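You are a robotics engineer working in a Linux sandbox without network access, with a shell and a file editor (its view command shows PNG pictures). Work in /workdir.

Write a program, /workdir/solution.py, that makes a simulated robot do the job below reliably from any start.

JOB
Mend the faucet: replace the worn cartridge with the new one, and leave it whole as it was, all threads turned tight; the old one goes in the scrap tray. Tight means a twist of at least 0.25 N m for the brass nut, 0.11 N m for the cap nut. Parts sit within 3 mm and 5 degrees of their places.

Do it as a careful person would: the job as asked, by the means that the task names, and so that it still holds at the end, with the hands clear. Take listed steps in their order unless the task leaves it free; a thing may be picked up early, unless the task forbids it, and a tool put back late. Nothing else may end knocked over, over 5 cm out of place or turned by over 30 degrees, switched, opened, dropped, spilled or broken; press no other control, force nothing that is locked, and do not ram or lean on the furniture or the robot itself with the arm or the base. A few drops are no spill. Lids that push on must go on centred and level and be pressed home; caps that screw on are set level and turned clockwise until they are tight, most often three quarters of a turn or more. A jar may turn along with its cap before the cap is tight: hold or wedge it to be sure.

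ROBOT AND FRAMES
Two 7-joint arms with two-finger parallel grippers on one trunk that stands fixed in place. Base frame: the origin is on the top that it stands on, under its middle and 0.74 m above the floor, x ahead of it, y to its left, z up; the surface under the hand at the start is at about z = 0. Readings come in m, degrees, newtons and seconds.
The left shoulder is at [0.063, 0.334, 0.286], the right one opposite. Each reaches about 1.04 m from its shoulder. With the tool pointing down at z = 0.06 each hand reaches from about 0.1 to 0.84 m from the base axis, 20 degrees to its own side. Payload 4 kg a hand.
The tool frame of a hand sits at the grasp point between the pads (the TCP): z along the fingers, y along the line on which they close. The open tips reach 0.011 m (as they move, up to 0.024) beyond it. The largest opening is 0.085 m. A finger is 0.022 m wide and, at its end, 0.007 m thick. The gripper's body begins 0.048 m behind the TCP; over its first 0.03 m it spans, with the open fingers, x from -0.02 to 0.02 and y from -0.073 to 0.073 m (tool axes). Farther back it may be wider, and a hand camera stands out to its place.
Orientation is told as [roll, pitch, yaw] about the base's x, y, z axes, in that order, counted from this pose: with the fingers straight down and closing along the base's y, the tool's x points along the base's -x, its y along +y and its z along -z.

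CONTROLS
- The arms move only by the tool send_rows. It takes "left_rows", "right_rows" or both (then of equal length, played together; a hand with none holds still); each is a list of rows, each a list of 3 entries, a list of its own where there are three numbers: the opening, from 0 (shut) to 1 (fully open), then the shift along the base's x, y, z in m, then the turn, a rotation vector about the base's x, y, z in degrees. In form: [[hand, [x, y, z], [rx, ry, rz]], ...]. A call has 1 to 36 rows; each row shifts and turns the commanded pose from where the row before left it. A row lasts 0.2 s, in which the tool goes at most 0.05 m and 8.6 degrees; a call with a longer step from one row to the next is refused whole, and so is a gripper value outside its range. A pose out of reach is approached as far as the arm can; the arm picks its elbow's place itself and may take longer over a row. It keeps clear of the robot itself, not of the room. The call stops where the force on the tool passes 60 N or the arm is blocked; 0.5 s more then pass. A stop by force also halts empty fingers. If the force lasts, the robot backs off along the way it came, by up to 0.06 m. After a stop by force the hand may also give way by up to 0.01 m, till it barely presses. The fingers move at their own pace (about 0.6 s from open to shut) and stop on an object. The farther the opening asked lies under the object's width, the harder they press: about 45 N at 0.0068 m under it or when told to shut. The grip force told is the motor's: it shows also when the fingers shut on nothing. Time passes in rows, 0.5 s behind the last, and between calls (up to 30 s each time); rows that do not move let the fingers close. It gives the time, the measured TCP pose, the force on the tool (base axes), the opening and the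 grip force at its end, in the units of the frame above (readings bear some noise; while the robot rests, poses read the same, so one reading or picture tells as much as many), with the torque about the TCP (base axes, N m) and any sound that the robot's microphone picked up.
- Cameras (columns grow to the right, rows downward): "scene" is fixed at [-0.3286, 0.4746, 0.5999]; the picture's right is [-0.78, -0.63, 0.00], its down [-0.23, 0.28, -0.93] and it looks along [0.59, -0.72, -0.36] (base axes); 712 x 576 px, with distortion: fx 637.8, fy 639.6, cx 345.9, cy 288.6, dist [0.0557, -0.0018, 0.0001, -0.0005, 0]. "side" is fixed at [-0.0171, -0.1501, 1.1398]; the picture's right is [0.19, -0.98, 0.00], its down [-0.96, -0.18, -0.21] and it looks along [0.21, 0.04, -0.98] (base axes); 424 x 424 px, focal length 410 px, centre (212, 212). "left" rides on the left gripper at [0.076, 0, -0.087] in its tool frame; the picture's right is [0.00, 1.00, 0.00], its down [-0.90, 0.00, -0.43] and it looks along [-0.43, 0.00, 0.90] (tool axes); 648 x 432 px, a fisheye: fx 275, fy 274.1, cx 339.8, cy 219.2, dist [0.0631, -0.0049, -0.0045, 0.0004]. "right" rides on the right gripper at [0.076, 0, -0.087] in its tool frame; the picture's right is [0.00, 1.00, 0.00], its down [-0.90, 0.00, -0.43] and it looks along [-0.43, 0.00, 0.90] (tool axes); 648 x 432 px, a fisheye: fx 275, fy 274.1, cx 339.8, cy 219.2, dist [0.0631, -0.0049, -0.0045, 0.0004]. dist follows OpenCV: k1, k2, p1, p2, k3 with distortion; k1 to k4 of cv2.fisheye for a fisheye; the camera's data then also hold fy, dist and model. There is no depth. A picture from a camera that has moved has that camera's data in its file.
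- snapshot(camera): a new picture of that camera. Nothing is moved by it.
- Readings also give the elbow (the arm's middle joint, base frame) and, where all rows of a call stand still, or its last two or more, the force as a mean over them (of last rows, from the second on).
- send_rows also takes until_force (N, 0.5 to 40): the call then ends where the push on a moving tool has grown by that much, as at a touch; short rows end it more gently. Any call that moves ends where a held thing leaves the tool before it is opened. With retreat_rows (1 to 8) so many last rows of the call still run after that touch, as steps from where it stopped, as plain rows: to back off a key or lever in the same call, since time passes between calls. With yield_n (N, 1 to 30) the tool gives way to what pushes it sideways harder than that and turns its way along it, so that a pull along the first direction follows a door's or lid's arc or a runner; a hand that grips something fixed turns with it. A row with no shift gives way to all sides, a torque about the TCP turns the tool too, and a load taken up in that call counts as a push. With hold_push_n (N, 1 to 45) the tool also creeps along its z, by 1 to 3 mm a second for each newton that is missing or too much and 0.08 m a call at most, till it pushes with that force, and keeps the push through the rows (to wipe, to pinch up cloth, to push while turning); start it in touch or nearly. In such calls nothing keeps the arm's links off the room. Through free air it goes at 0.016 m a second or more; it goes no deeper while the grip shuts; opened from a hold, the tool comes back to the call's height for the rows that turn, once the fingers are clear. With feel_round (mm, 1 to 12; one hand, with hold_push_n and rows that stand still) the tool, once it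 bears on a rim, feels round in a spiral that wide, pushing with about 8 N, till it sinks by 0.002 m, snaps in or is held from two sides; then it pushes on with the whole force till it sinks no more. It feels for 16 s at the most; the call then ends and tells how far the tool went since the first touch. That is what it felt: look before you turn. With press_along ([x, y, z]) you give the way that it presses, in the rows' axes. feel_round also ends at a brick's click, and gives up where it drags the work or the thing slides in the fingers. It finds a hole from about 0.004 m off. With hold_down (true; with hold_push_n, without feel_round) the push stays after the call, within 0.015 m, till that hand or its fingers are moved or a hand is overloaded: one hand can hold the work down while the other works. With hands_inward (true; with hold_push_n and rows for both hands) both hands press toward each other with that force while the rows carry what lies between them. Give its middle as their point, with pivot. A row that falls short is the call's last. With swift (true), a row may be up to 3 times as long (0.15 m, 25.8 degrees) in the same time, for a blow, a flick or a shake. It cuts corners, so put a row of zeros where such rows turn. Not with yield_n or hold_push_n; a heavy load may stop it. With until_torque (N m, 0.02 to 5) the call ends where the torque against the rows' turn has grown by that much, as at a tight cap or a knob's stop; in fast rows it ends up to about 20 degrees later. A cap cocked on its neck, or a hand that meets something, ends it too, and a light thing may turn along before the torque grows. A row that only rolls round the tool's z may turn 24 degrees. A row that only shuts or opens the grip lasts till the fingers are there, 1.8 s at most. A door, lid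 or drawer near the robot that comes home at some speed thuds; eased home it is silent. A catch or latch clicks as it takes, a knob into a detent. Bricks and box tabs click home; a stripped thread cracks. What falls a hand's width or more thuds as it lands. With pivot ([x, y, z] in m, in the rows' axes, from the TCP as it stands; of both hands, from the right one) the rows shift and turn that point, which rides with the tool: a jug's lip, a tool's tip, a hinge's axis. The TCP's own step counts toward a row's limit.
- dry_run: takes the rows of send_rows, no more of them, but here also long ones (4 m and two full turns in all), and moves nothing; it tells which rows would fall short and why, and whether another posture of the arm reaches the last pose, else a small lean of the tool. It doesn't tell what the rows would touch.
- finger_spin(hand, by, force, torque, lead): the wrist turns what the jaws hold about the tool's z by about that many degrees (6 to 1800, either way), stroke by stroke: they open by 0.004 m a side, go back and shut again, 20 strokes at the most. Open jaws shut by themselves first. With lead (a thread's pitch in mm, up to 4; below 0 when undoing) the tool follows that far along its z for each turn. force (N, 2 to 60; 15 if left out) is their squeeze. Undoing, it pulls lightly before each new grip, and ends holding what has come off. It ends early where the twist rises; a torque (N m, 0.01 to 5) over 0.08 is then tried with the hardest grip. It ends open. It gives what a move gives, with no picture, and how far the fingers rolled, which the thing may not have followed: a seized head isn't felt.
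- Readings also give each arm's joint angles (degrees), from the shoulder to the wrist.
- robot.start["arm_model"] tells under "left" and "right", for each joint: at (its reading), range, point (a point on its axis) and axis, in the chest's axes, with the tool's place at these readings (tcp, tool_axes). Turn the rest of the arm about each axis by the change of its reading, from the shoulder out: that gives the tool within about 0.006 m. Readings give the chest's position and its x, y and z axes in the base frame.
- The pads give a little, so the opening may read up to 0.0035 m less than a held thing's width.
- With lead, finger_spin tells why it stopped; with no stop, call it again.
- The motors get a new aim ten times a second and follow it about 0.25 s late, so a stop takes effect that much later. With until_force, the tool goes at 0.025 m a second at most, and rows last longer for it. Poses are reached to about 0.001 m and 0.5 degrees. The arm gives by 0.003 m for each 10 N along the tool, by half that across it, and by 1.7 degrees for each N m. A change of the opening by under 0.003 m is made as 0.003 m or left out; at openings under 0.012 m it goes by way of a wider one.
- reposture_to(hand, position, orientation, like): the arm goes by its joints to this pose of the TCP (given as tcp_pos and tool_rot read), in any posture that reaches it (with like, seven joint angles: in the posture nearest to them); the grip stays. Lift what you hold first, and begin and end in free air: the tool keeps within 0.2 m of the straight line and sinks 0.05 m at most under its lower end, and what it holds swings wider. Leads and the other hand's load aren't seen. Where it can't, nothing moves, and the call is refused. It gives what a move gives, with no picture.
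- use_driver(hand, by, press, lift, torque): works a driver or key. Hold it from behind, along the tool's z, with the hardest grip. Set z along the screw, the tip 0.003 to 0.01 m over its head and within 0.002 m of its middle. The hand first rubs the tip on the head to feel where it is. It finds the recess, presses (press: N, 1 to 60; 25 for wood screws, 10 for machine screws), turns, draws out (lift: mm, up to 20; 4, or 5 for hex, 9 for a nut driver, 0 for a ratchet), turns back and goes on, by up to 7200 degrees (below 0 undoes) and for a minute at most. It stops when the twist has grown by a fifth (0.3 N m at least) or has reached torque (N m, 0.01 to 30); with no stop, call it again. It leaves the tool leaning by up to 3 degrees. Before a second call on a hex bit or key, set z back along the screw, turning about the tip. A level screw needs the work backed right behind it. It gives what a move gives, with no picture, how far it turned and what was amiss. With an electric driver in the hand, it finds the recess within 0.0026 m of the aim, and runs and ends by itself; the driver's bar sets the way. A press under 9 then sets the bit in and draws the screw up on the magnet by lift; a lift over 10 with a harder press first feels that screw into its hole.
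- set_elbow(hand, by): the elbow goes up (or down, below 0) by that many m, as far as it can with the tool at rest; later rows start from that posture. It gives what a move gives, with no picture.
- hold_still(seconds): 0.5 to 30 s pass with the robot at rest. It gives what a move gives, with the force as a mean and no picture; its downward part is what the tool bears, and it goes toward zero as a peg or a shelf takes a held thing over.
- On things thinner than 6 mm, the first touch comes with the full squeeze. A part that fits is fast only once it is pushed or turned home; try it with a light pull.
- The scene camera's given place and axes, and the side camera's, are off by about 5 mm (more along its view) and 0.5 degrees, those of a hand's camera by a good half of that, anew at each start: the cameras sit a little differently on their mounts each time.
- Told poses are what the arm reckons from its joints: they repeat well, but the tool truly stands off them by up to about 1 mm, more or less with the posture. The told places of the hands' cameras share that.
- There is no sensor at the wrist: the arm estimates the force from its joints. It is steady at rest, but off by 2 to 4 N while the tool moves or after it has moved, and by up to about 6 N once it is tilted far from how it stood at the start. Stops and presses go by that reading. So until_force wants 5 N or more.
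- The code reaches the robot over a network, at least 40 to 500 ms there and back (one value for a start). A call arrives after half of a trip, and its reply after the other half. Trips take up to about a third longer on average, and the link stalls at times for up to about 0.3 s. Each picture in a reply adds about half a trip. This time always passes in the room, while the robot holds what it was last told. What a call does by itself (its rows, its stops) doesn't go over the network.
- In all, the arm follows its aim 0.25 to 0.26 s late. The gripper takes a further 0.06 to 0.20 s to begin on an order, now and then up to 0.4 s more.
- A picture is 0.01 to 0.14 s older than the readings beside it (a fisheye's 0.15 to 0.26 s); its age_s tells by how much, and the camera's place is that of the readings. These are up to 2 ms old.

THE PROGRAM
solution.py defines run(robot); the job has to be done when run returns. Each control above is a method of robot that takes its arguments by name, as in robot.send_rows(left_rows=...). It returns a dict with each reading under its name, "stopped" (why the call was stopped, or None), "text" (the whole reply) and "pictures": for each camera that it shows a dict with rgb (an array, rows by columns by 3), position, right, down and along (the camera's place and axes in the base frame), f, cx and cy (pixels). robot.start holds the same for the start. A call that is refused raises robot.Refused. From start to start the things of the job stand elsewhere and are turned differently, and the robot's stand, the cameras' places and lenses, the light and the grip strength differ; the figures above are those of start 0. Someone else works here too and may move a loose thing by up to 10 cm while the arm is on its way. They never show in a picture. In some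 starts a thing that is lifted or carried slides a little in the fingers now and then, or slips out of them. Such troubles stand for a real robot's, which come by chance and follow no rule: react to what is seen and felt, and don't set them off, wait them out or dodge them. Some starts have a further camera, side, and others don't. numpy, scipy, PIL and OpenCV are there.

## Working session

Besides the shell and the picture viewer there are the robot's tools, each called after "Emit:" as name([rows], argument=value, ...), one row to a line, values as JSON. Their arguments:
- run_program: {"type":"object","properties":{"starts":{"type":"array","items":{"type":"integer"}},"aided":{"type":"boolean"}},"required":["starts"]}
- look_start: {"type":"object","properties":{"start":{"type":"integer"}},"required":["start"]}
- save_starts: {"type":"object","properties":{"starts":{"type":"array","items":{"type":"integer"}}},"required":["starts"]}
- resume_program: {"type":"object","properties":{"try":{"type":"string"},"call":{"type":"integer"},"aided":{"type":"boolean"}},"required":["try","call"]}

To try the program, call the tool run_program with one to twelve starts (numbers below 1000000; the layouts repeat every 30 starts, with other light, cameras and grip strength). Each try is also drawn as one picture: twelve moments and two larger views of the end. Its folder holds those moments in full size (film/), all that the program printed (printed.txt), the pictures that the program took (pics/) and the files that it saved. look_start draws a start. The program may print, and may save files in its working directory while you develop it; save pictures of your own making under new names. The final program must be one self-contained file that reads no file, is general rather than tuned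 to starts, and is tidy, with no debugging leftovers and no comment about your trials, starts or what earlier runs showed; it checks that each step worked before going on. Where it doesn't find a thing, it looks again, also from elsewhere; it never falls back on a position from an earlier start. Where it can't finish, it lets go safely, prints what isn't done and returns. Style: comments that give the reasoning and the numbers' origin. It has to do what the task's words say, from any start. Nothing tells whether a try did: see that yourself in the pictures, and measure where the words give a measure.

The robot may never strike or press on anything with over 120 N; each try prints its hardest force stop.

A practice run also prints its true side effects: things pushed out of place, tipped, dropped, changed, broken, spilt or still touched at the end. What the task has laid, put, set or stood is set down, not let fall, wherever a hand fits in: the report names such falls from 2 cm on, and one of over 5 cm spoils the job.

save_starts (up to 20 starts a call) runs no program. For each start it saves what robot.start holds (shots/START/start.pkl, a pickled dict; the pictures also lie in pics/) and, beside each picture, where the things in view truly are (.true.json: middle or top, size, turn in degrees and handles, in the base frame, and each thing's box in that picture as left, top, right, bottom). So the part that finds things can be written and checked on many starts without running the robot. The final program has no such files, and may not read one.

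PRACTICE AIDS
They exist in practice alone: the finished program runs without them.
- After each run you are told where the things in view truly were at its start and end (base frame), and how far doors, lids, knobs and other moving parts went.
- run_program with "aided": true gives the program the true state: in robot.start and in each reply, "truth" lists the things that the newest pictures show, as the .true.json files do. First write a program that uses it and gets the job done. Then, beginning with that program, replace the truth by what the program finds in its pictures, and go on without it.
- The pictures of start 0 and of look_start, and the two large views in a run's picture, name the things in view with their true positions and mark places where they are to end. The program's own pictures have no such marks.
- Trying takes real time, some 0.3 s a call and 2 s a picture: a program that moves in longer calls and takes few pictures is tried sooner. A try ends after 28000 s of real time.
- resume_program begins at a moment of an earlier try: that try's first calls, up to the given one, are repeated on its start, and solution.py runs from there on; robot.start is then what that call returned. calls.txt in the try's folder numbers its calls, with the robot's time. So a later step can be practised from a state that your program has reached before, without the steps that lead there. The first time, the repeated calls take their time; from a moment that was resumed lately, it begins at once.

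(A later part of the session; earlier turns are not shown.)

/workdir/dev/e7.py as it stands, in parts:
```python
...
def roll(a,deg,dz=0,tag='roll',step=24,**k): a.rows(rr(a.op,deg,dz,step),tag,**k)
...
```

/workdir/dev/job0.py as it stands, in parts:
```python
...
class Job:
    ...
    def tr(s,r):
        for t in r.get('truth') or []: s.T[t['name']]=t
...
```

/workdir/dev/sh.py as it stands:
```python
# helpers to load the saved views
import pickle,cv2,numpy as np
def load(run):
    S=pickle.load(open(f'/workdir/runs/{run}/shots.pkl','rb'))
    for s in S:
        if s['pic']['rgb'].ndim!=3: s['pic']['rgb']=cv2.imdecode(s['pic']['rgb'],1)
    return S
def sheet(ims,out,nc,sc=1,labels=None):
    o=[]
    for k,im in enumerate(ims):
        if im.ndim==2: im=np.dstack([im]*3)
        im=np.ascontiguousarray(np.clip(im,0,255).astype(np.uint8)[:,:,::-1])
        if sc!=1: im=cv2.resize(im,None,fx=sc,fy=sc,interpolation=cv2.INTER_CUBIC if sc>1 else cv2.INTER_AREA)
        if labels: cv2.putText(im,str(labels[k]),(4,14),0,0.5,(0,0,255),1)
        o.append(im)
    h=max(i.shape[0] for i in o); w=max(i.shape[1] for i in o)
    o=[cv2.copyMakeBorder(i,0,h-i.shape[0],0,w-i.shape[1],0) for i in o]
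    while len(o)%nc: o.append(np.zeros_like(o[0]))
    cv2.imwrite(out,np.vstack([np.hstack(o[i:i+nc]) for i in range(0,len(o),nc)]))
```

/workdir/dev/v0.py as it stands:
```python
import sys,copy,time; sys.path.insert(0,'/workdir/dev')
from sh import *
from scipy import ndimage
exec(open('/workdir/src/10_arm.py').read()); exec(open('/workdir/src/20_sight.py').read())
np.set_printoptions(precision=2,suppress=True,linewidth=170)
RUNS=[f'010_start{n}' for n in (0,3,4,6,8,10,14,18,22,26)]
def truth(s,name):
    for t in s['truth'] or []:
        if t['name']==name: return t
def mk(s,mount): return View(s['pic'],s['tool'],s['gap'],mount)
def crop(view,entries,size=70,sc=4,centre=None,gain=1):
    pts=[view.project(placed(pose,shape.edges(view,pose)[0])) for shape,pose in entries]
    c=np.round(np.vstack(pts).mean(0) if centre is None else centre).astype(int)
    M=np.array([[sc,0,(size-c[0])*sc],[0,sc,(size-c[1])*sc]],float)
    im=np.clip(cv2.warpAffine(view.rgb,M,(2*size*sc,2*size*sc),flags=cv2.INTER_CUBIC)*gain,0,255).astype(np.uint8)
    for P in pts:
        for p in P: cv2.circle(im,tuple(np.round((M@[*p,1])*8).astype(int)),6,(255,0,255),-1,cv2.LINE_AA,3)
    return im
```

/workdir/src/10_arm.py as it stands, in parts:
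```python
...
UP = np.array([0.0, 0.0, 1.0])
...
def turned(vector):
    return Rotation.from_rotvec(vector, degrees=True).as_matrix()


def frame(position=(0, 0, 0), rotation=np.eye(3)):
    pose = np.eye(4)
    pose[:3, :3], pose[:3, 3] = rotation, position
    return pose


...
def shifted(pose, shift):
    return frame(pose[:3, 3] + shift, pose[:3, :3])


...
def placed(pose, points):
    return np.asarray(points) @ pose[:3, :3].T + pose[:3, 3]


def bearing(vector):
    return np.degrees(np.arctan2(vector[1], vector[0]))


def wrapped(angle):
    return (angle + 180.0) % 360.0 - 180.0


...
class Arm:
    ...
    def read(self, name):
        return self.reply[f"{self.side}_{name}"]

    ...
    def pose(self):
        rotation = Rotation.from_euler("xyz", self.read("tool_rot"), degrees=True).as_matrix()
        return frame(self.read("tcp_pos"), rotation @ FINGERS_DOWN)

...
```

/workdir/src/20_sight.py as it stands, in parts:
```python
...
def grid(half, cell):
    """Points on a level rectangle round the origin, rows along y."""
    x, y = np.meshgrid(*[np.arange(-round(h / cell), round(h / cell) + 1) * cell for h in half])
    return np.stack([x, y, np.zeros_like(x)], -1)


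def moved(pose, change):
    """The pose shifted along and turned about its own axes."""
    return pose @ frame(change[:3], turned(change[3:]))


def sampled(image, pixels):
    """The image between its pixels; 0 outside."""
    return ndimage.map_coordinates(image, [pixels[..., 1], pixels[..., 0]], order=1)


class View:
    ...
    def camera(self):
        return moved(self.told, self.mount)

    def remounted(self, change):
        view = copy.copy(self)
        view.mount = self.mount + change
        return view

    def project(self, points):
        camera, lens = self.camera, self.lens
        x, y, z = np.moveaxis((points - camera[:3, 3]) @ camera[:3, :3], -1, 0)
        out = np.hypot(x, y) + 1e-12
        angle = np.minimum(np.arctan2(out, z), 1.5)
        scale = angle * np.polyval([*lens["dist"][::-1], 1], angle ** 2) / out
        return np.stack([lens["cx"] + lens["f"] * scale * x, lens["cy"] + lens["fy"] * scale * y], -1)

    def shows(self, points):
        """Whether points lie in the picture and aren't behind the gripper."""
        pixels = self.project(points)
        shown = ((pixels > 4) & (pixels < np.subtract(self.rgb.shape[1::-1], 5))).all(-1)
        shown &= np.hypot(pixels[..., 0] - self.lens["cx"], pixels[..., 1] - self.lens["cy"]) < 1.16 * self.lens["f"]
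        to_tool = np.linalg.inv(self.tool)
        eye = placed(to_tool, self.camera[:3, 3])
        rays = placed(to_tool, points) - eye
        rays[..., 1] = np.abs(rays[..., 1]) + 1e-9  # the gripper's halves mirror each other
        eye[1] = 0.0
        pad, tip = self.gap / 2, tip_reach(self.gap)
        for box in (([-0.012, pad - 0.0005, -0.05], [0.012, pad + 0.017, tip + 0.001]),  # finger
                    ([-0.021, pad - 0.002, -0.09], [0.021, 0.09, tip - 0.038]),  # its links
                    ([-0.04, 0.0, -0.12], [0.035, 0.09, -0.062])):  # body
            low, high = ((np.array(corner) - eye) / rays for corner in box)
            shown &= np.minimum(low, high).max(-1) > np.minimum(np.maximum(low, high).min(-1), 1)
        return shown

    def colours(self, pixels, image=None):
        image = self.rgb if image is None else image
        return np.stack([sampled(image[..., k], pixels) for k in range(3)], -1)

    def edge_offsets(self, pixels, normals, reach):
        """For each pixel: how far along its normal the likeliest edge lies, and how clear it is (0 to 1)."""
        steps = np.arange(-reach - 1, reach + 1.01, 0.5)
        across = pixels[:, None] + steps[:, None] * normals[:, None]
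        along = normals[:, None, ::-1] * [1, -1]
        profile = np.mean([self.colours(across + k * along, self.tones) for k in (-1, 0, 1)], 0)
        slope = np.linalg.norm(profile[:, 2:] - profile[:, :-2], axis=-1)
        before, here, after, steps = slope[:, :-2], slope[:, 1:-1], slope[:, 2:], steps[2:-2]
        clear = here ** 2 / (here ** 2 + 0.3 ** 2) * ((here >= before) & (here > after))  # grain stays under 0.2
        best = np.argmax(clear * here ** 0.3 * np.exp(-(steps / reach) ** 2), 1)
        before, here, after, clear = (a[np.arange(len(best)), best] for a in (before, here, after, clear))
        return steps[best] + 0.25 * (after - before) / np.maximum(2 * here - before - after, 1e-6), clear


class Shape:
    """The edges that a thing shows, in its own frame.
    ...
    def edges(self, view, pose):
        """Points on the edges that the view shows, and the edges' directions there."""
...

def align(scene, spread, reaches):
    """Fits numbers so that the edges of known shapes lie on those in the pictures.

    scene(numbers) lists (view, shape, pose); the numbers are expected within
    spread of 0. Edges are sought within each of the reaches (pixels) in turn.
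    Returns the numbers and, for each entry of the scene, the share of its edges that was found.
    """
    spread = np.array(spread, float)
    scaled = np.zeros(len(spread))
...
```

View /workdir/tmp/a.png

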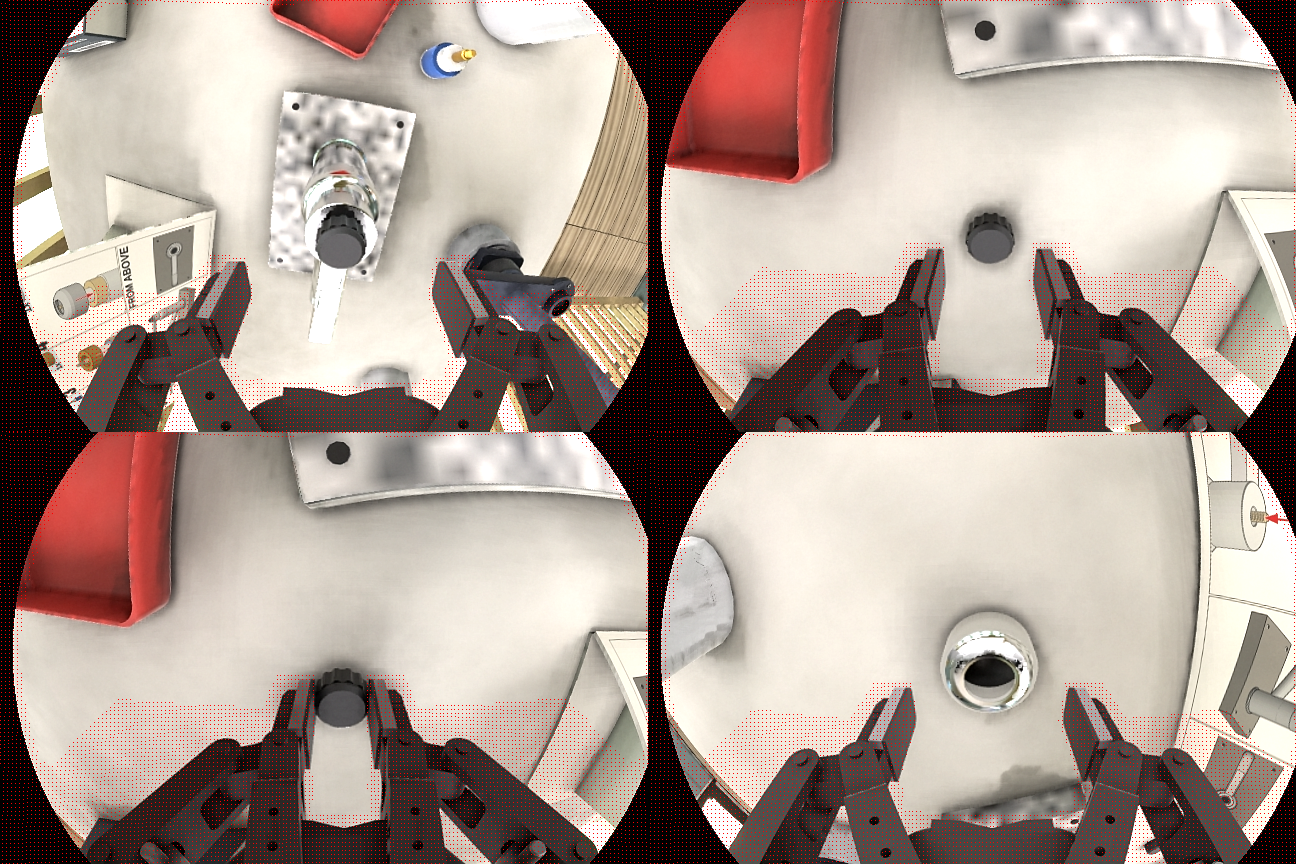

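```bash
cd /workdir; python - <<'E'
s=open('src/20_sight.py').read()
s=s.replace('''                    ([-0.021, pad - 0.002, -0.09], [0.021, 0.09, tip - 0.038]),  # its links
                    ([-0.04, 0.0, -0.12], [0.035, 0.09, -0.062])):  # body''','''                    ([-0.021, pad - 0.002, -0.09], [0.021, pad + 0.042, tip - 0.042]),  # its links
                    ([-0.04, 0.0, -0.12], [0.035, 0.07, -0.063])):  # body''')
open('src/20_sight.py','w').write(s)
E
cat > dev/t_slab.py <<'E'
exec(open('/workdir/dev/v0.py').read())
SLAB_TOP=0.03
SCREWS=np.array([[x,y,0] for x in (-0.055,0.135) for y in (-0.055,0.055)])
def ring(radius,count):
    a=np.linspace(0,2*np.pi,count,endpoint=False); return np.c_[np.cos(a),np.sin(a),0*a]*radius
def find_slab(view,centre=(0.3,-0.05),half=(0.35,0.5)):
    cell=0.002
    G=grid(half,cell)+[*centre,0]
    grey=view.rgb.mean(-1)
    def flat(z): 
        P=G+z*UP; return sampled(grey,view.project(P)).astype(np.float32)+5,view.shows(P)
    def at(im,off): return cv2.warpAffine(im,np.float32([[1,0,-off[0]/cell],[0,1,-off[1]/cell]]),im.shape[::-1])
    top,shown=flat(SLAB_TOP); top=cv2.GaussianBlur(top,(0,0),0.8)
    rim=np.sort([at(top,o) for o in ring(0.009,12)],0)[1]
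    dots=cv2.dilate((np.clip(1-top/(rim+1),0,0.4)*shown).astype(np.float32),np.ones((3,3)))
    cap,shown=flat(0.2)
    dark=(cv2.blur(cap,(7,7))<0.6*np.median(top[shown]))&shown
    dark=cv2.dilate(dark.astype(np.uint8),np.ones((5,5)))
    out=[]
    for yaw in np.arange(0,360,2):
        r=np.array([at(dots,o) for o in SCREWS@turned(yaw*UP).T])
        sc=np.sqrt(r).sum(0)**2/16*dark
        k=np.unravel_index(sc.argmax(),sc.shape); out.append((sc[k],*G[k][:2],yaw))
    out.sort(reverse=True); b=out[0]
    second=[o for o in out if np.hypot(o[1]-b[1],o[2]-b[2])>0.015][0]
    return b,second[0]
if __name__=='__main__':
  for run in RUNS+['010_start1','010_start20']:
    S=load(run); t=[truth(s,'cap nut') for s in S if truth(s,'cap nut')][0]
    for i in range(0,7):
        if i>=len(S): break
        v=mk(S[i],np.zeros(6)); t0=time.time(); b,s2=find_slab(v)
        e=np.hypot(b[1]-t['centre'][0],b[2]-t['centre'][1])
        print('%.2f/%.2f'%(b[0],s2),'%3.0fmm %4.0f'%(e*1000,wrapped(b[3]-t['yaw']-180)),end=' | ')
    print(run[4:],round(time.time()-t0,1))
E
python dev/t_slab.py
```

```text
0.27/0.12   5mm    0 | 0.18/0.15 428mm   10 | 0.19/0.19 263mm  -84 | 0.30/0.13   2mm    0 | 0.26/0.14   5mm   -2 | 0.16/0.13   2mm    0 | 0.35/0.13   2mm    0 | start0 0.5
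0.11/0.06  21mm  -16 | 0.10/0.10 387mm   98 | 0.10/0.07 372mm -158 | 0.26/0.13   4mm    0 | 0.32/0.17   2mm    0 | 0.27/0.15   4mm    0 | 0.38/0.16   3mm    0 | start3 0.5
0.10/0.09 432mm   36 | 0.21/0.18 498mm   70 | 0.09/0.09 396mm   26 | 0.07/0.06 366mm -140 | 0.16/0.12   4mm    0 | 0.28/0.19 307mm  -96 | 0.29/0.15   2mm    0 | start4 0.5
0.29/0.11   2mm    0 | 0.39/0.18   3mm    0 | 0.15/0.13 337mm -156 | 0.28/0.16   3mm    0 | 0.25/0.22   5mm    0 | 0.25/0.19   4mm    0 | 0.40/0.17   2mm    0 | start6 0.5
0.39/0.10   4mm    0 | 0.34/0.14   6mm    0 | 0.07/0.07 276mm  178 | 0.37/0.13   4mm    0 | 0.33/0.17   4mm    0 | 0.38/0.18   2mm    0 | 0.37/0.11   1mm    0 | start8 0.5
0.36/0.15   6mm    0 | 0.19/0.11   1mm    0 | 0.15/0.15 322mm -164 | 0.22/0.16   9mm    0 | 0.31/0.15   6mm    0 | 0.30/0.23   8mm    0 | 0.38/0.14   7mm    0 | start10 0.5
0.24/0.11   2mm    0 | 0.13/0.10 429mm  -14 | 0.16/0.12 274mm   86 | 0.20/0.13   4mm    0 | 0.29/0.19   5mm    0 | 0.26/0.14   4mm    0 | 0.36/0.13   2mm    0 | start14 0.5
0.35/0.11   4mm    0 | 0.31/0.14   4mm    0 | 0.10/0.08 271mm   96 | 0.27/0.13   7mm    2 | 0.36/0.16   5mm    0 | 0.33/0.14   1mm    0 | 0.38/0.12   4mm    0 | start18 0.5
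0.35/0.14   7mm    0 | 0.40/0.15   4mm    0 | 0.13/0.13 291mm  -30 | 0.26/0.16   9mm    0 | 0.36/0.15   4mm    0 | 0.34/0.25   2mm    0 | 0.35/0.17   2mm    0 | start22 0.5
0.23/0.14   2mm    0 | 0.15/0.13   5mm   16 | 0.13/0.11 302mm -176 | 0.27/0.11   2mm    0 | 0.22/0.12   2mm    0 | 0.15/0.11   2mm    0 | 0.31/0.15   1mm    0 | start26 0.5
0.35/0.12   5mm    0 | 0.32/0.11   6mm    0 | 0.15/0.11   2mm    0 | 0.34/0.12   5mm    0 | 0.35/0.11   5mm    0 | 0.14/0.10   7mm    0 | 0.21/0.13   5mm    0 | start1 0.5
0.34/0.12   5mm    0 | 0.25/0.10   4mm    0 | 0.36/0.12   3mm    0 | 0.34/0.12   5mm    0 | 0.21/0.10   1mm    0 | 0.17/0.10   8mm    0 | 0.25/0.16   4mm    0 | start20 0.5
```

```bash
cd /workdir; cat > dev/t_slab.py <<'E'
exec(open('/workdir/dev/v0.py').read())
SLAB_TOP=0.03
SCREWS=np.array([[x,y,0] for x in (-0.055,0.135) for y in (-0.055,0.055)])
def ring(radius,count):
    a=np.linspace(0,2*np.pi,count,endpoint=False); return np.c_[np.cos(a),np.sin(a),0*a]*radius
def find_slab(views,centre=(0.3,-0.05),half=(0.35,0.5)):
    cell=0.002
    G=grid(half,cell)+[*centre,0]
    def at(im,off): return cv2.warpAffine(im,np.float32([[1,0,-off[0]/cell],[0,1,-off[1]/cell]]),im.shape[::-1])
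    dots=dark=0
    for view in views:
        grey=view.rgb.mean(-1)
        def flat(z): 
            P=G+z*UP; return sampled(grey,view.project(P)).astype(np.float32)+5,view.shows(P)
        top,shown=flat(SLAB_TOP); top=cv2.GaussianBlur(top,(0,0),0.8); level=np.median(top[shown])
        rim=np.sort([at(top,o) for o in ring(0.009,12)],0)[1]
        dots=dots+cv2.GaussianBlur(cv2.dilate((np.clip(1-top/(rim+1),0,0.4)*shown).astype(np.float32),np.ones((4,4))),(0,0),1)
        cap,shown=flat(0.2)
        dark=dark+cv2.dilate(((cv2.blur(cap,(7,7))<0.6*level)&shown).astype(np.uint8),np.ones((5,5)))
    dots/=len(views); dark=dark/len(views)
    out=[]
    for yaw in np.arange(0,360,2):
        r=np.array([at(dots,o) for o in SCREWS@turned(yaw*UP).T])
        sc=np.sqrt(r).sum(0)**2/16*dark
        k=np.unravel_index(sc.argmax(),sc.shape); out.append((sc[k],*G[k][:2],yaw))
    out.sort(reverse=True); b=out[0]
    second=[o for o in out if np.hypot(o[1]-b[1],o[2]-b[2])>0.015][0]
    return b,second[0]
if __name__=='__main__':
  for run in RUNS+['010_start1','010_start20']:
    S=load(run); t=[truth(s,'cap nut') for s in S if truth(s,'cap nut')][0]
    for idx in ((3,4,5),(0,1,3,4,5),(0,1,2,3,4,5),(6,)):
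        t0=time.time(); b,s2=find_slab([mk(S[i],np.zeros(6)) for i in idx])
        e=np.hypot(b[1]-t['centre'][0],b[2]-t['centre'][1])
        print('%.2f/%.2f'%(b[0],s2),'%3.0fmm %4.0f'%(e*1000,wrapped(b[3]-t['yaw']-180)),end=' | ')
    print(run[4:],round(time.time()-t0,1))
E
python dev/t_slab.py
```

```text
0.25/0.10   2mm    0 | 0.23/0.10   2mm    0 | 0.16/0.07   2mm    0 | 0.33/0.13   4mm    0 | start0 0.5
0.29/0.10   5mm    0 | 0.14/0.05   2mm    0 | 0.10/0.03   2mm    0 | 0.37/0.15   5mm    0 | start3 0.5
0.07/0.06   4mm    0 | 0.04/0.03   2mm    0 | 0.03/0.03 395mm  -52 | 0.28/0.15   4mm    0 | start4 0.5
0.29/0.11   4mm    0 | 0.29/0.09   2mm    0 | 0.21/0.07   2mm    0 | 0.39/0.16   4mm    0 | start6 0.5
0.33/0.09   4mm    0 | 0.29/0.11   2mm    0 | 0.20/0.08   2mm    0 | 0.35/0.13   3mm    0 | start8 0.5
0.29/0.11   6mm    0 | 0.22/0.08   4mm    0 | 0.15/0.06   4mm    0 | 0.37/0.13   5mm    0 | start10 0.5
0.27/0.08   4mm    0 | 0.18/0.07   1mm    0 | 0.13/0.05   1mm    0 | 0.34/0.14   2mm    0 | start14 0.5
0.29/0.08   2mm    0 | 0.28/0.09   2mm    0 | 0.20/0.06   2mm    0 | 0.36/0.12   1mm    0 | start18 0.5
0.26/0.06   2mm    0 | 0.24/0.05   2mm    0 | 0.18/0.04   2mm    0 | 0.32/0.17   2mm    0 | start22 0.5
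0.21/0.05   2mm    0 | 0.21/0.04   2mm    0 | 0.15/0.03   2mm    0 | 0.30/0.15   3mm    0 | start26 0.5
0.23/0.08   5mm    0 | 0.26/0.06   5mm    0 | 0.19/0.05   4mm    0 | 0.20/0.13   8mm    0 | start1 0.5
0.20/0.08   2mm    0 | 0.24/0.05   2mm    0 | 0.25/0.04   2mm    0 | 0.27/0.15   4mm    0 | start20 0.5
```

```bash
cd /workdir; python - <<'E'
exec(open('dev/v0.py').read())
S=load('010_start4'); T=load('010_start1')
ims=[S[i]['pic']['rgb'] for i in (3,4,5)]+[T[i]['pic']['rgb'] for i in (3,4,5)]
sheet(ims,'tmp/a.png',3,1)
import glob,json
for n in range(30):
    D={}
    for f in glob.glob(f'shots/{n}/pics/*.true.json'):
        d=json.load(open(f)); d=d['things'] if isinstance(d,dict) else d
        for t in d: D[t['name']]=t
    ax=np.array([D[k]['centre'][:2] for k in ('cap nut','trim dome') if k in D][0])
    def dist(t,p):
        q=turned(-t['yaw']*UP)[:2,:2]@(p-t['centre'][:2]); return np.hypot(*np.maximum(np.abs(q)-np.array(t['size'][:2])/2,0))
    def g(a,p): return '%.2f'%dist(D[a],np.array(p[:2])) if a in D and p is not None else ' -- '
    new=D.get('new cartridge',{}).get('centre'); tr=D.get('scrap tray',{}).get('centre')
    print(n,'ax',ax,'yaw',D['trim dome']['yaw']+180,'leaf',g('leaflet',ax),g('leaflet',new),g('leaflet',tr),'cart',g('supply hose carton',ax),g('supply hose carton',new),g('supply hose carton',tr),'tray-ax',g('scrap tray',ax),'tray-new',g('scrap tray',new),'new',new and new[:2],'tray',tr and tr[:2])
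E
```

```text
0 ax [ 0.28 -0.2 ] yaw 90.0 leaf 0.21 0.40 0.17 cart  --   --   --  tray-ax 0.11 tray-new 0.25 new [0.089, -0.229] tray [0.376, -0.348]
1 ax [0.28 0.15] yaw 90.0 leaf 0.19 0.28  --  cart 0.32 0.35  --  tray-ax  --  tray-new  --  new [0.226, 0.006] tray None
2 ax [ 0.33 -0.1 ] yaw 90.0 leaf  --   --   --  cart  --   --   --  tray-ax 0.17 tray-new 0.18 new [0.457, -0.095] tray [0.357, -0.332]
3 ax [ 0.23 -0.15] yaw 90.0 leaf 0.19 0.38 0.22 cart 0.32 0.36 0.12 tray-ax 0.15 tray-new 0.19 new [0.166, -0.375] tray [0.402, -0.3]
4 ax [ 0.17 -0.2 ] yaw 90.0 leaf 0.12 0.17 0.19 cart 0.32 0.25 0.14 tray-ax 0.20 tray-new 0.07 new [0.225, -0.363] tray [0.341, -0.416]
5 ax [0.33 0.1 ] yaw 90.0 leaf 0.22 0.27 0.29 cart  --   --   --  tray-ax 0.18 tray-new 0.09 new [0.283, -0.001] tray [0.326, -0.153]
6 ax [ 0.23 -0.1 ] yaw 90.0 leaf 0.17 0.32  --  cart  --   --   --  tray-ax  --  tray-new  --  new [0.139, -0.232] tray None
7 ax [ 0.33 -0.1 ] yaw 90.0 leaf 0.22 0.32 0.38 cart  --   --   --  tray-ax 0.15 tray-new 0.19 new [0.217, -0.103] tray [0.319, -0.324]
8 ax [ 0.28 -0.25] yaw 90.0 leaf 0.20 0.08 0.42 cart  --   --   --  tray-ax 0.22 tray-new 0.26 new [0.404, -0.218] tray [0.296, -0.548]
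9 ax [ 0.28 -0.25] yaw 90.0 leaf 0.19 0.23 0.31 cart  --   --   --  tray-ax 0.21 tray-new 0.10 new [0.261, -0.366] tray [0.316, -0.524]
10 ax [ 0.23 -0.2 ] yaw 90.0 leaf 0.22 0.37 0.29 cart  --   --   --  tray-ax 0.11 tray-new 0.24 new [0.052, -0.16] tray [0.265, -0.392]
11 ax [0.33 0.  ] yaw 90.0 leaf  --   --   --  cart  --   --   --  tray-ax  --  tray-new  --  new [0.413, -0.01] tray None
12 ax [0.33 0.1 ] yaw 90.0 leaf  --   --   --  cart  --   --   --  tray-ax 0.23 tray-new 0.20 new [0.207, 0.079] tray [0.267, -0.193]
13 ax [0.28 0.05] yaw 90.0 leaf 0.17 0.27  --  cart  --   --   --  tray-ax  --  tray-new  --  new [0.21, -0.087] tray None
14 ax [ 0.23 -0.2 ] yaw 90.0 leaf 0.24 0.20 0.37 cart 0.32 0.19 0.12 tray-ax 0.19 tray-new 0.13 new [0.367, -0.211] tray [0.407, -0.397]
15 ax [0.28 0.15] yaw 90.0 leaf  --   --   --  cart  --   --   --  tray-ax 0.22 tray-new 0.20 new [0.122, 0.047] tray [0.333, -0.143]
16 ax [ 0.23 -0.05] yaw 90.0 leaf 0.19 0.31 0.32 cart 0.32 0.35 0.23 tray-ax 0.13 tray-new 0.07 new [0.169, -0.16] tray [0.301, -0.235]
17 ax [ 0.33 -0.1 ] yaw 90.0 leaf  --   --   --  cart  --   --   --  tray-ax 0.20 tray-new 0.15 new [0.28, -0.317] tray [0.5, -0.31]
18 ax [ 0.28 -0.05] yaw 90.0 leaf  --   --   --  cart  --   --   --  tray-ax 0.21 tray-new 0.22 new [0.414, -0.077] tray [0.232, -0.322]
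19 ax [0.33 0.1 ] yaw 90.0 leaf  --   --   --  cart  --   --   --  tray-ax 0.19 tray-new 0.28 new [0.175, 0.028] tray [0.473, -0.135]
20 ax [0.33 0.1 ] yaw 90.0 leaf 0.26 0.39 0.27 cart  --   --   --  tray-ax 0.19 tray-new 0.21 new [0.199, 0.061] tray [0.423, -0.137]
21 ax [0.28 0.05] yaw 90.0 leaf 0.20 0.33 0.20 cart  --   --   --  tray-ax 0.12 tray-new 0.16 new [0.174, -0.051] tray [0.4, -0.104]
22 ax [0.28 0.05] yaw 90.0 leaf  --   --   --  cart  --   --   --  tray-ax 0.10 tray-new 0.30 new [0.055, -0.111] tray [0.423, -0.043]
23 ax [ 0.28 -0.05] yaw 90.0 leaf 0.11 0.14 0.21 cart  --   --   --  tray-ax 0.18 tray-new 0.06 new [0.267, -0.173] tray [0.328, -0.302]
24 ax [ 0.28 -0.1 ] yaw 90.0 leaf 0.26 0.39  --  cart  --   --   --  tray-ax  --  tray-new  --  new [0.124, -0.071] tray None
25 ax [0.33 0.1 ] yaw 90.0 leaf  --   --   --  cart  --   --   --  tray-ax 0.16 tray-new 0.19 new [0.216, -0.129] tray [0.468, -0.078]
26 ax [ 0.28 -0.2 ] yaw 90.0 leaf 0.25 0.48  --  cart  --   --   --  tray-ax  --  tray-new  --  new [0.215, -0.468] tray None
27 ax [ 0.23 -0.1 ] yaw 90.0 leaf 0.23 0.40  --  cart 0.32 0.34  --  tray-ax  --  tray-new  --  new [0.187, -0.27] tray None
28 ax [0.33 0.1 ] yaw 90.0 leaf  --   --   --  cart  --   --   --  tray-ax 0.12 tray-new 0.13 new [0.201, 0.136] tray [0.234, -0.07]
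29 ax [0.33 0.1 ] yaw 90.0 leaf 0.21 0.15 0.38 cart  --   --   --  tray-ax 0.18 tray-new 0.15 new [0.407, -0.011] tray [0.208, -0.132]
```

View /workdir/tmp/a.png

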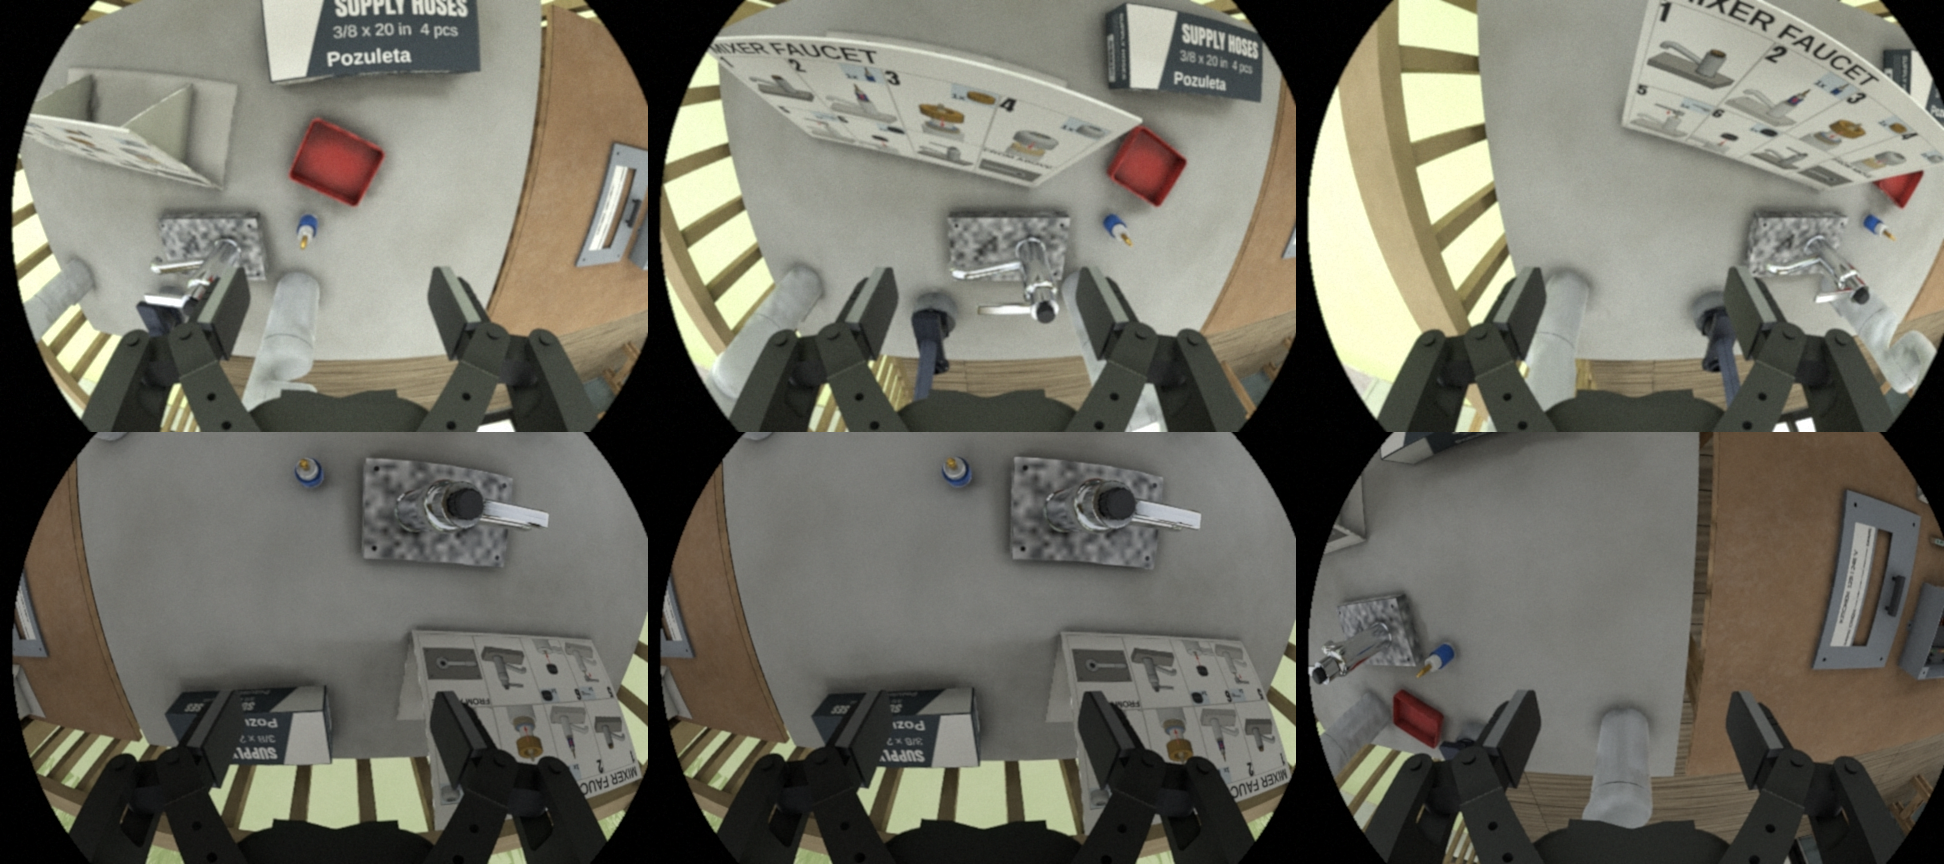

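```bash
cd /workdir; cat > dev/t_map.py <<'E'
exec(open('/workdir/dev/v0.py').read())
CELL=0.005
BENCH=grid((0.45,0.65),CELL)+[0.35,-0.1,0]
def table_colour(view):
    P=BENCH[::2,::2].reshape(-1,3); P=P[view.shows(P)]
    uv=view.project(P); c=view.colours(uv)
    near=np.hypot(*(P[:,:2]-view.camera[:2,3]).T)<max(0.25,view.camera[2,3])
    plain=sampled(rough(view),uv)<0.02
    return np.median(c[plain&near],0)
def rough(view):
    g=cv2.GaussianBlur(np.log(view.rgb.mean(-1)+10),(0,0),1.2)
    return np.hypot(*np.gradient(g))
def bare(view):
    t=table_colour(view)
    rel=np.log((cv2.GaussianBlur(view.rgb,(0,0),1.2)+10)/(t+10))
    ok=(np.ptp(rel,axis=-1)<0.09)&(rel.mean(-1)>-0.55)&(rel.mean(-1)<0.35)&(rough(view)<0.022)
    core=cv2.erode(ok.astype(np.uint8),cv2.getStructuringElement(cv2.MORPH_ELLIPSE,(7,7)))
    n,lab,st,_=cv2.connectedComponentsWithStats(core)
    big=(st[:,4]>2500); big[0]=False
    return cv2.dilate(big[lab].astype(np.uint8),cv2.getStructuringElement(cv2.MORPH_ELLIPSE,(7,7))).astype(np.float32)
if __name__=='__main__':
  ims=[];ms=[]
  for run in RUNS:
    S=load(run); seen=free=0
    for i in range(3,12):
        v=mk(S[i],np.zeros(6)); b=bare(v); sh=v.shows(BENCH)
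        seen=seen+sh; free=free+(sampled(b,v.project(BENCH))>0.5)*sh
        if run in ('010_start4','010_start0') and i in (3,4,7,9): ms.append(v.rgb*(1-b[...,None]*[0.3,0,0.3]))
    im=np.dstack([np.where(free>=2,200,np.where(free==1,120,0)),np.where(free>=2,200,0),np.where(seen==0,100,np.where(free>=2,200,0))]).astype(np.uint8)
    im=cv2.resize(im,None,fx=2,fy=2,interpolation=0)
    D={t['name']:t for s in S[:12] for t in s['truth'] or [] if 'centre' in t}
    for t in D.values():
        h=np.array(t['size'][:2])/2; c=np.array([[-1,-1],[1,-1],[1,1],[-1,1]])*h@turned(t['yaw']*UP)[:2,:2].T+t['centre'][:2]
        cv2.polylines(im,[np.round((c-BENCH[0,0,:2])/CELL*2).astype(np.int32)],True,(0,255,0))
    ims.append(im)
  sheet(ims,'tmp/a.png',5); sheet(ms,'tmp/b.png',4,0.7)
E
python dev/t_map.py
```

```text
(no output)
```

View /workdir/tmp/a.png

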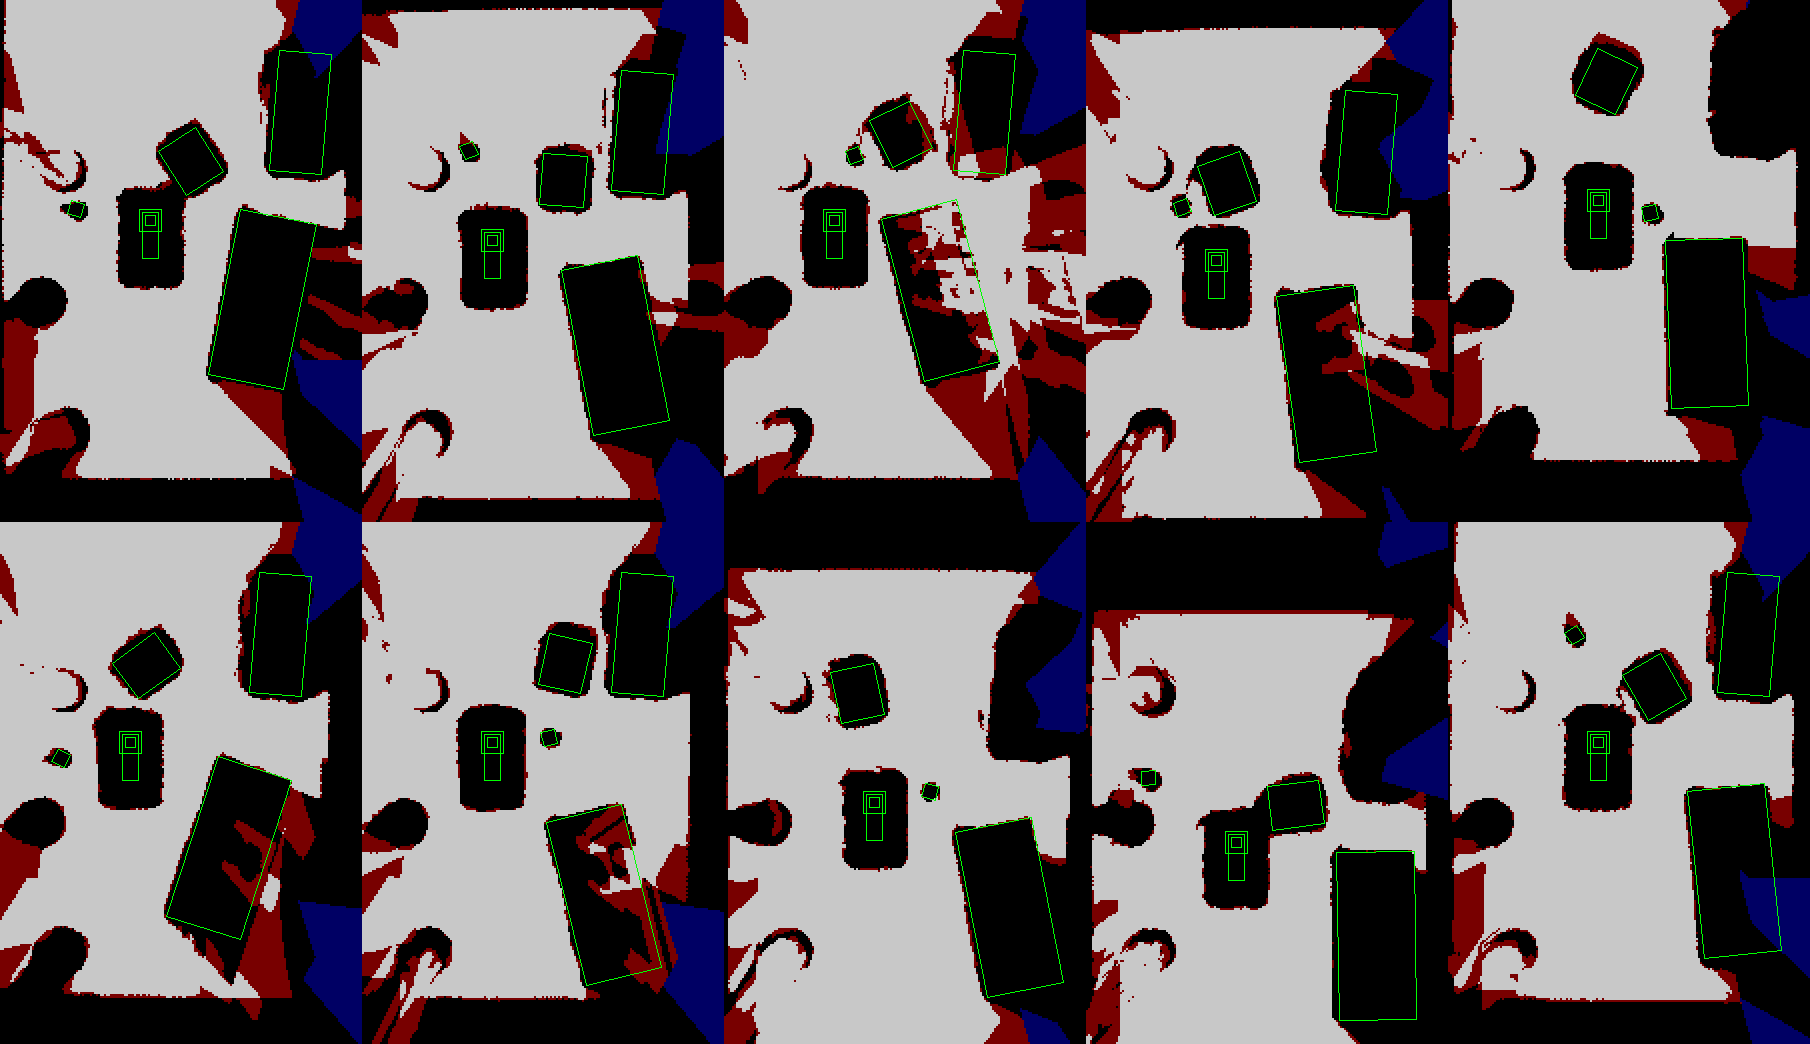

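View /workdir/tmp/b.png

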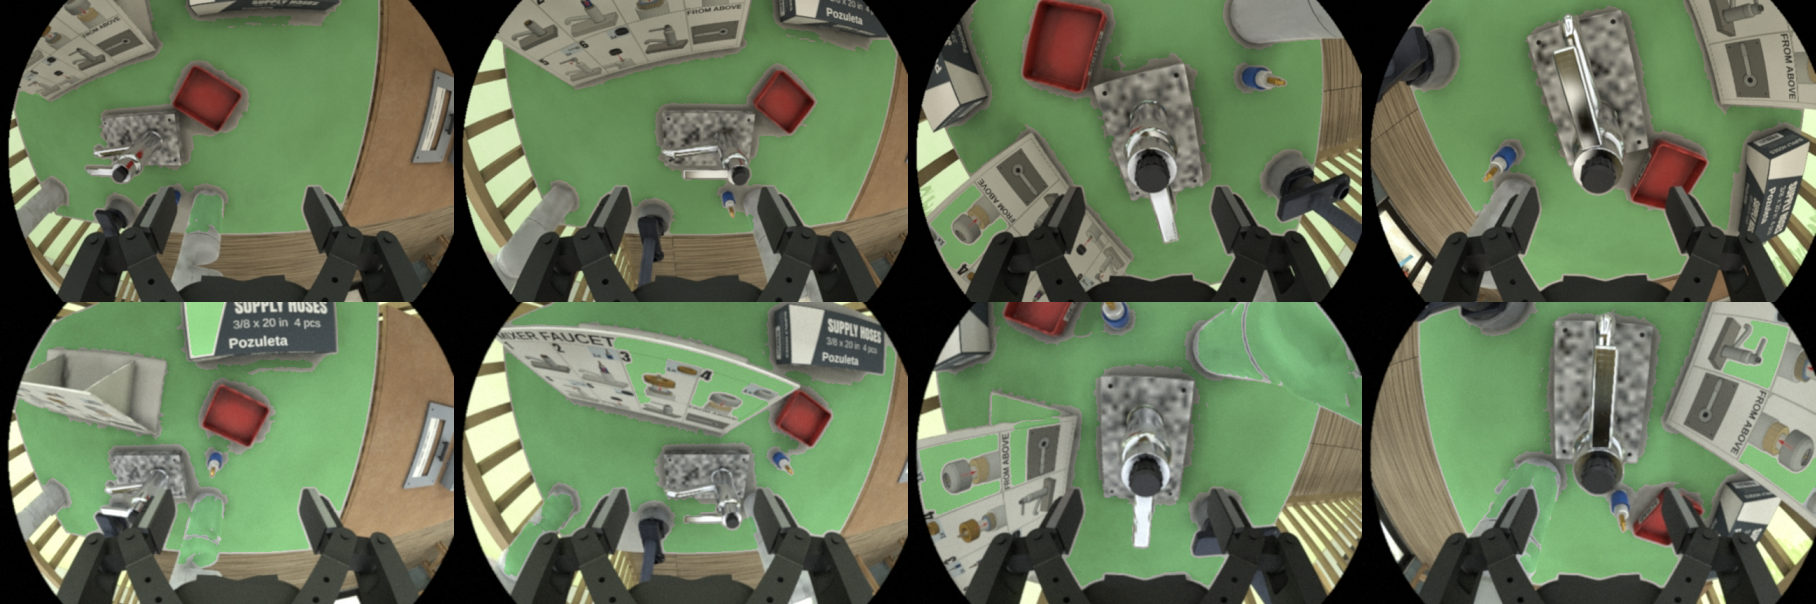

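```bash
cd /workdir; python - <<'E'
s=open('src/20_sight.py').read()
s=s.replace('''    def edge_offsets(self''','''    @functools.cached_property
    def lie_of_edges(self):
        """Per pixel: the direction across the edge there, as a doubled angle, short where the edge is faint."""
        down, right = np.gradient(self.tones, axis=(0, 1))
        slope = right + 1j * down
        lie, power = (ndimage.gaussian_filter(a.sum(-1), 1.0) for a in (slope ** 2, np.abs(slope) ** 2))
        return lie / (power + 0.2 ** 2)

    def edge_offsets(self''')
s=s.replace('''def align(scene''','''def matches(view, shape, pose, shifts):
    """How well the shape's edges fit the picture (1 at best) for each of the shifts of its pose."""
    points, ways = shape.edges(view, pose)
    total = np.zeros(shifts.shape[:-1])
    chosen = range(0, len(points), 1 + len(points) // 80)
    for k in chosen:
        here, on = (view.project(placed(pose, points[k] + slide * ways[k]) + shifts) for slide in (0, 1e-4))
        along = (on - here) @ [1, 1j]
        column, row = np.moveaxis(np.clip(np.round(here), 0, np.subtract(view.rgb.shape[1::-1], 1)).astype(int), -1, 0)
        total -= (view.lie_of_edges[row, column] * along.conj() / along).real
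    return total / max(len(chosen), 20)


def sought(view, shape, pose, within, cell):
    """The pose shifted, level, to where the shape's edges fit best, and how well they fit there."""
    shifts = grid((within, within), cell).reshape(-1, 3)
    fits = matches(view, shape, pose, shifts)
    return shifted(pose, shifts[fits.argmax()]), fits.max()


def align(scene''')
open('src/20_sight.py','w').write(s)
s=open('dev/v0.py').read().replace('import sys,copy,time','import sys,copy,time,functools\nfrom scipy.optimize import least_squares\nimport sys')
open('dev/v0.py','w').write(s)
E
cat > dev/t_cal.py <<'E'
exec(open('/workdir/dev/v0.py').read())
SCREWS=np.array([[x,y,0.03] for x in (-0.055,0.135) for y in (-0.055,0.055)])
C=np.array([[-0.07,-0.07,0.03],[0.15,-0.07,0.03],[0.15,0.07,0.03],[-0.07,0.07,0.03]])
SLAB=Shape(drums=[(0.028,0.03,0.16),(0.021,0.16,0.204)],rings=[(0.004,0.03,x,y) for x,y,_ in SCREWS])
RIM=Shape(drums=SLAB.drums,lines=list(zip(C,np.roll(C,1,0))))
CAPS=Shape(rings=[(0.011,0.015)])
HUB=Shape(drums=[(0.0135,0.026,0.041)],rings=[(0.02,0.026)])
def calibrate(views,slab,log=False):
    mount=views[0].mount
    marks=[]
    for v in views:
        a,fa=sought(v,SLAB,slab,0.014,0.001); b,fb=sought(v,CAPS,shifted(slab,0.189*UP),0.014,0.0007)
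        if log: print('   ',(a-slab)[:2,3]*1000,round(fa,2),(b-slab)[:2,3]*1000,round(fb,2))
        marks.append(v.project(np.vstack([placed(a,SCREWS),placed(b,[[0,0,0.015]])])))
    spread=np.array([.003]*3+[.5]*3+[.01,.01,3])
    def f(n):
        P=placed(moved(slab,[n[6],n[7],0,0,0,n[8]]),np.vstack([SCREWS,[0,0,0.204]]))
        return np.r_[np.ravel([v.remounted(n[:6]).project(P)-m for v,m in zip(views,marks)]),n/spread]
    n=least_squares(f,np.zeros(9),x_scale=spread,loss='cauchy',f_scale=1.5).x
    mount+=n[:6]; slab=moved(slab,[n[6],n[7],0,0,0,n[8]])
    def scene(n):
        P=moved(slab,[n[6],n[7],0,0,0,n[8]]); out=[]
        for v in views:
            v=v.remounted(n[:6])
            out+=[(v,SLAB,P),(v,CAPS,P@frame([n[9],n[10],0.189+n[12]])@np.diag([1+n[11],1+n[11],1,1])),(v,HUB,P@frame([n[9],n[10],0.163])@np.diag([1+n[13],1+n[13],1,1]))]
        return out
    n,share=align(scene,[.003]*3+[.5]*3+[.003,.003,1]+[.001,.001,0.1,1e-6,0.1],(3,2,1.5,1.5))
    mount+=n[:6]; slab=moved(slab,[n[6],n[7],0,0,0,n[8]])
    return slab,n[9:],np.reshape(share,(-1,3))
if __name__=='__main__':
  out={}
  for run in RUNS:
    S=load(run); t=truth(S[7],'cap nut'); mount=np.zeros(6); t0=time.time()
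    views=[mk(S[i],mount) for i in range(6,12)]
    slab,rest,share=calibrate(views,frame([t['centre'][0]+0.004,t['centre'][1]-0.003,0],turned((t['yaw']+180.7)*UP)),run=='010_start4')
    print(run[4:],'mount',mount[:3]*1000,mount[3:],'axis',(slab[:2,3]-t['centre'][:2])*1000,round(bearing(slab[:,0]),2),'cap off',rest[:2]*1000,'R %.2f hub %.2f'%(11*(1+rest[2]),20*(1+rest[4])),share.mean(0),round(time.time()-t0,1))
    out[run]=(mount,slab)
  pickle.dump(out,open('/workdir/tmp/cal.pkl','wb'))
E
python dev/t_cal.py
```

```text
start0 mount [-1.79 -0.44 -0.98] [ 0.25  0.08 -0.01] axis [0.25 1.29] 90.25 cap off [-0.67  0.31] R 12.41 hub 19.61 [0.48 0.67 0.46] 0.4
start3 mount [ 1.39  1.4  -1.03] [ 0.12  0.15 -0.19] axis [0.35 0.63] 89.95 cap off [-0.29 -0.07] R 12.49 hub 19.78 [0.62 0.76 0.58] 0.4
    [-3.  6.] 0.45 [-2.8  4.9] 0.64
    [-2.  7.] 0.51 [-2.8  4.9] 0.74
    [-7.  4.] 0.55 [-4.9  3.5] 0.76
    [-4. -1.] 0.61 [-4.2 -0.7] 0.6
    [1. 1.] 0.55 [0.  2.1] 0.72
    [-3. -2.] 0.53 [-3.5 -1.4] 0.55
start4 mount [ 0.23 -3.89 -3.71] [-0.17  0.25  0.06] axis [0.63 0.03] 90.56 cap off [-0.46  0.47] R 10.82 hub 19.70 [0.43 0.42 0.62] 0.4
start6 mount [-0.91  0.55  0.91] [-0.11  0.15 -0.05] axis [ 0.52 -1.01] 90.05 cap off [0.01 0.03] R 11.28 hub 19.84 [0.74 0.37 0.73] 0.4
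start8 mount [-0.13 -2.97  3.7 ] [-0.45  0.24 -0.  ] axis [0.62 1.03] 90.25 cap off [-0.32  0.3 ] R 10.65 hub 19.63 [0.67 0.65 0.84] 0.4
start10 mount [-3.08 -0.05 -1.16] [ 0.02 -0.32 -0.12] axis [ 0.61 -0.04] 90.24 cap off [-0.19  0.95] R 10.58 hub 19.37 [0.66 0.67 0.78] 0.4
start14 mount [-2.53  0.16  0.19] [-0.14 -0.02 -0.07] axis [0.81 0.49] 90.16 cap off [-0.67  0.59] R 10.69 hub 19.45 [0.55 0.62 0.74] 0.4
start18 mount [-1.85 -2.06 -3.94] [ 0.02  0.   -0.08] axis [ 0.67 -1.44] 89.98 cap off [ 0.32 -0.09] R 10.80 hub 19.43 [0.6  0.41 0.7 ] 0.4
start22 mount [-0.04  1.58 -8.5 ] [ 0.5   0.22 -0.06] axis [-0.95 -0.81] 90.06 cap off [ 0.11 -0.46] R 12.34 hub 19.11 [0.52 0.58 0.59] 0.4
start26 mount [ 1.33 -1.58 -1.99] [-0.23  0.13 -0.04] axis [0.83 0.94] 90.53 cap off [-0.3   0.73] R 10.67 hub 19.58 [0.45 0.53 0.66] 0.4
```

```bash
cd /workdir; python - <<'E'
exec(open('dev/v0.py').read())
ims=[]
def zoom(s,c,size=45,sc=5,g=0.5):
    im=s['pic']['rgb'][c[1]-size:c[1]+size,c[0]-size:c[0]+size].astype(np.float32)
    im=cv2.resize(im,None,fx=sc,fy=sc,interpolation=cv2.INTER_CUBIC)
    return 255*np.clip(im/130,0,1)**0.8
for run in ('010_start6','010_start3'):
    S=load(run)
    ims+=[zoom(S[8],(341,235)),zoom(S[9],(341,235)),zoom(S[15],(341,235)),zoom(S[14],(341,265))]
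sheet(ims,'tmp/a.png',4)
E
```

```text
(no output)
```

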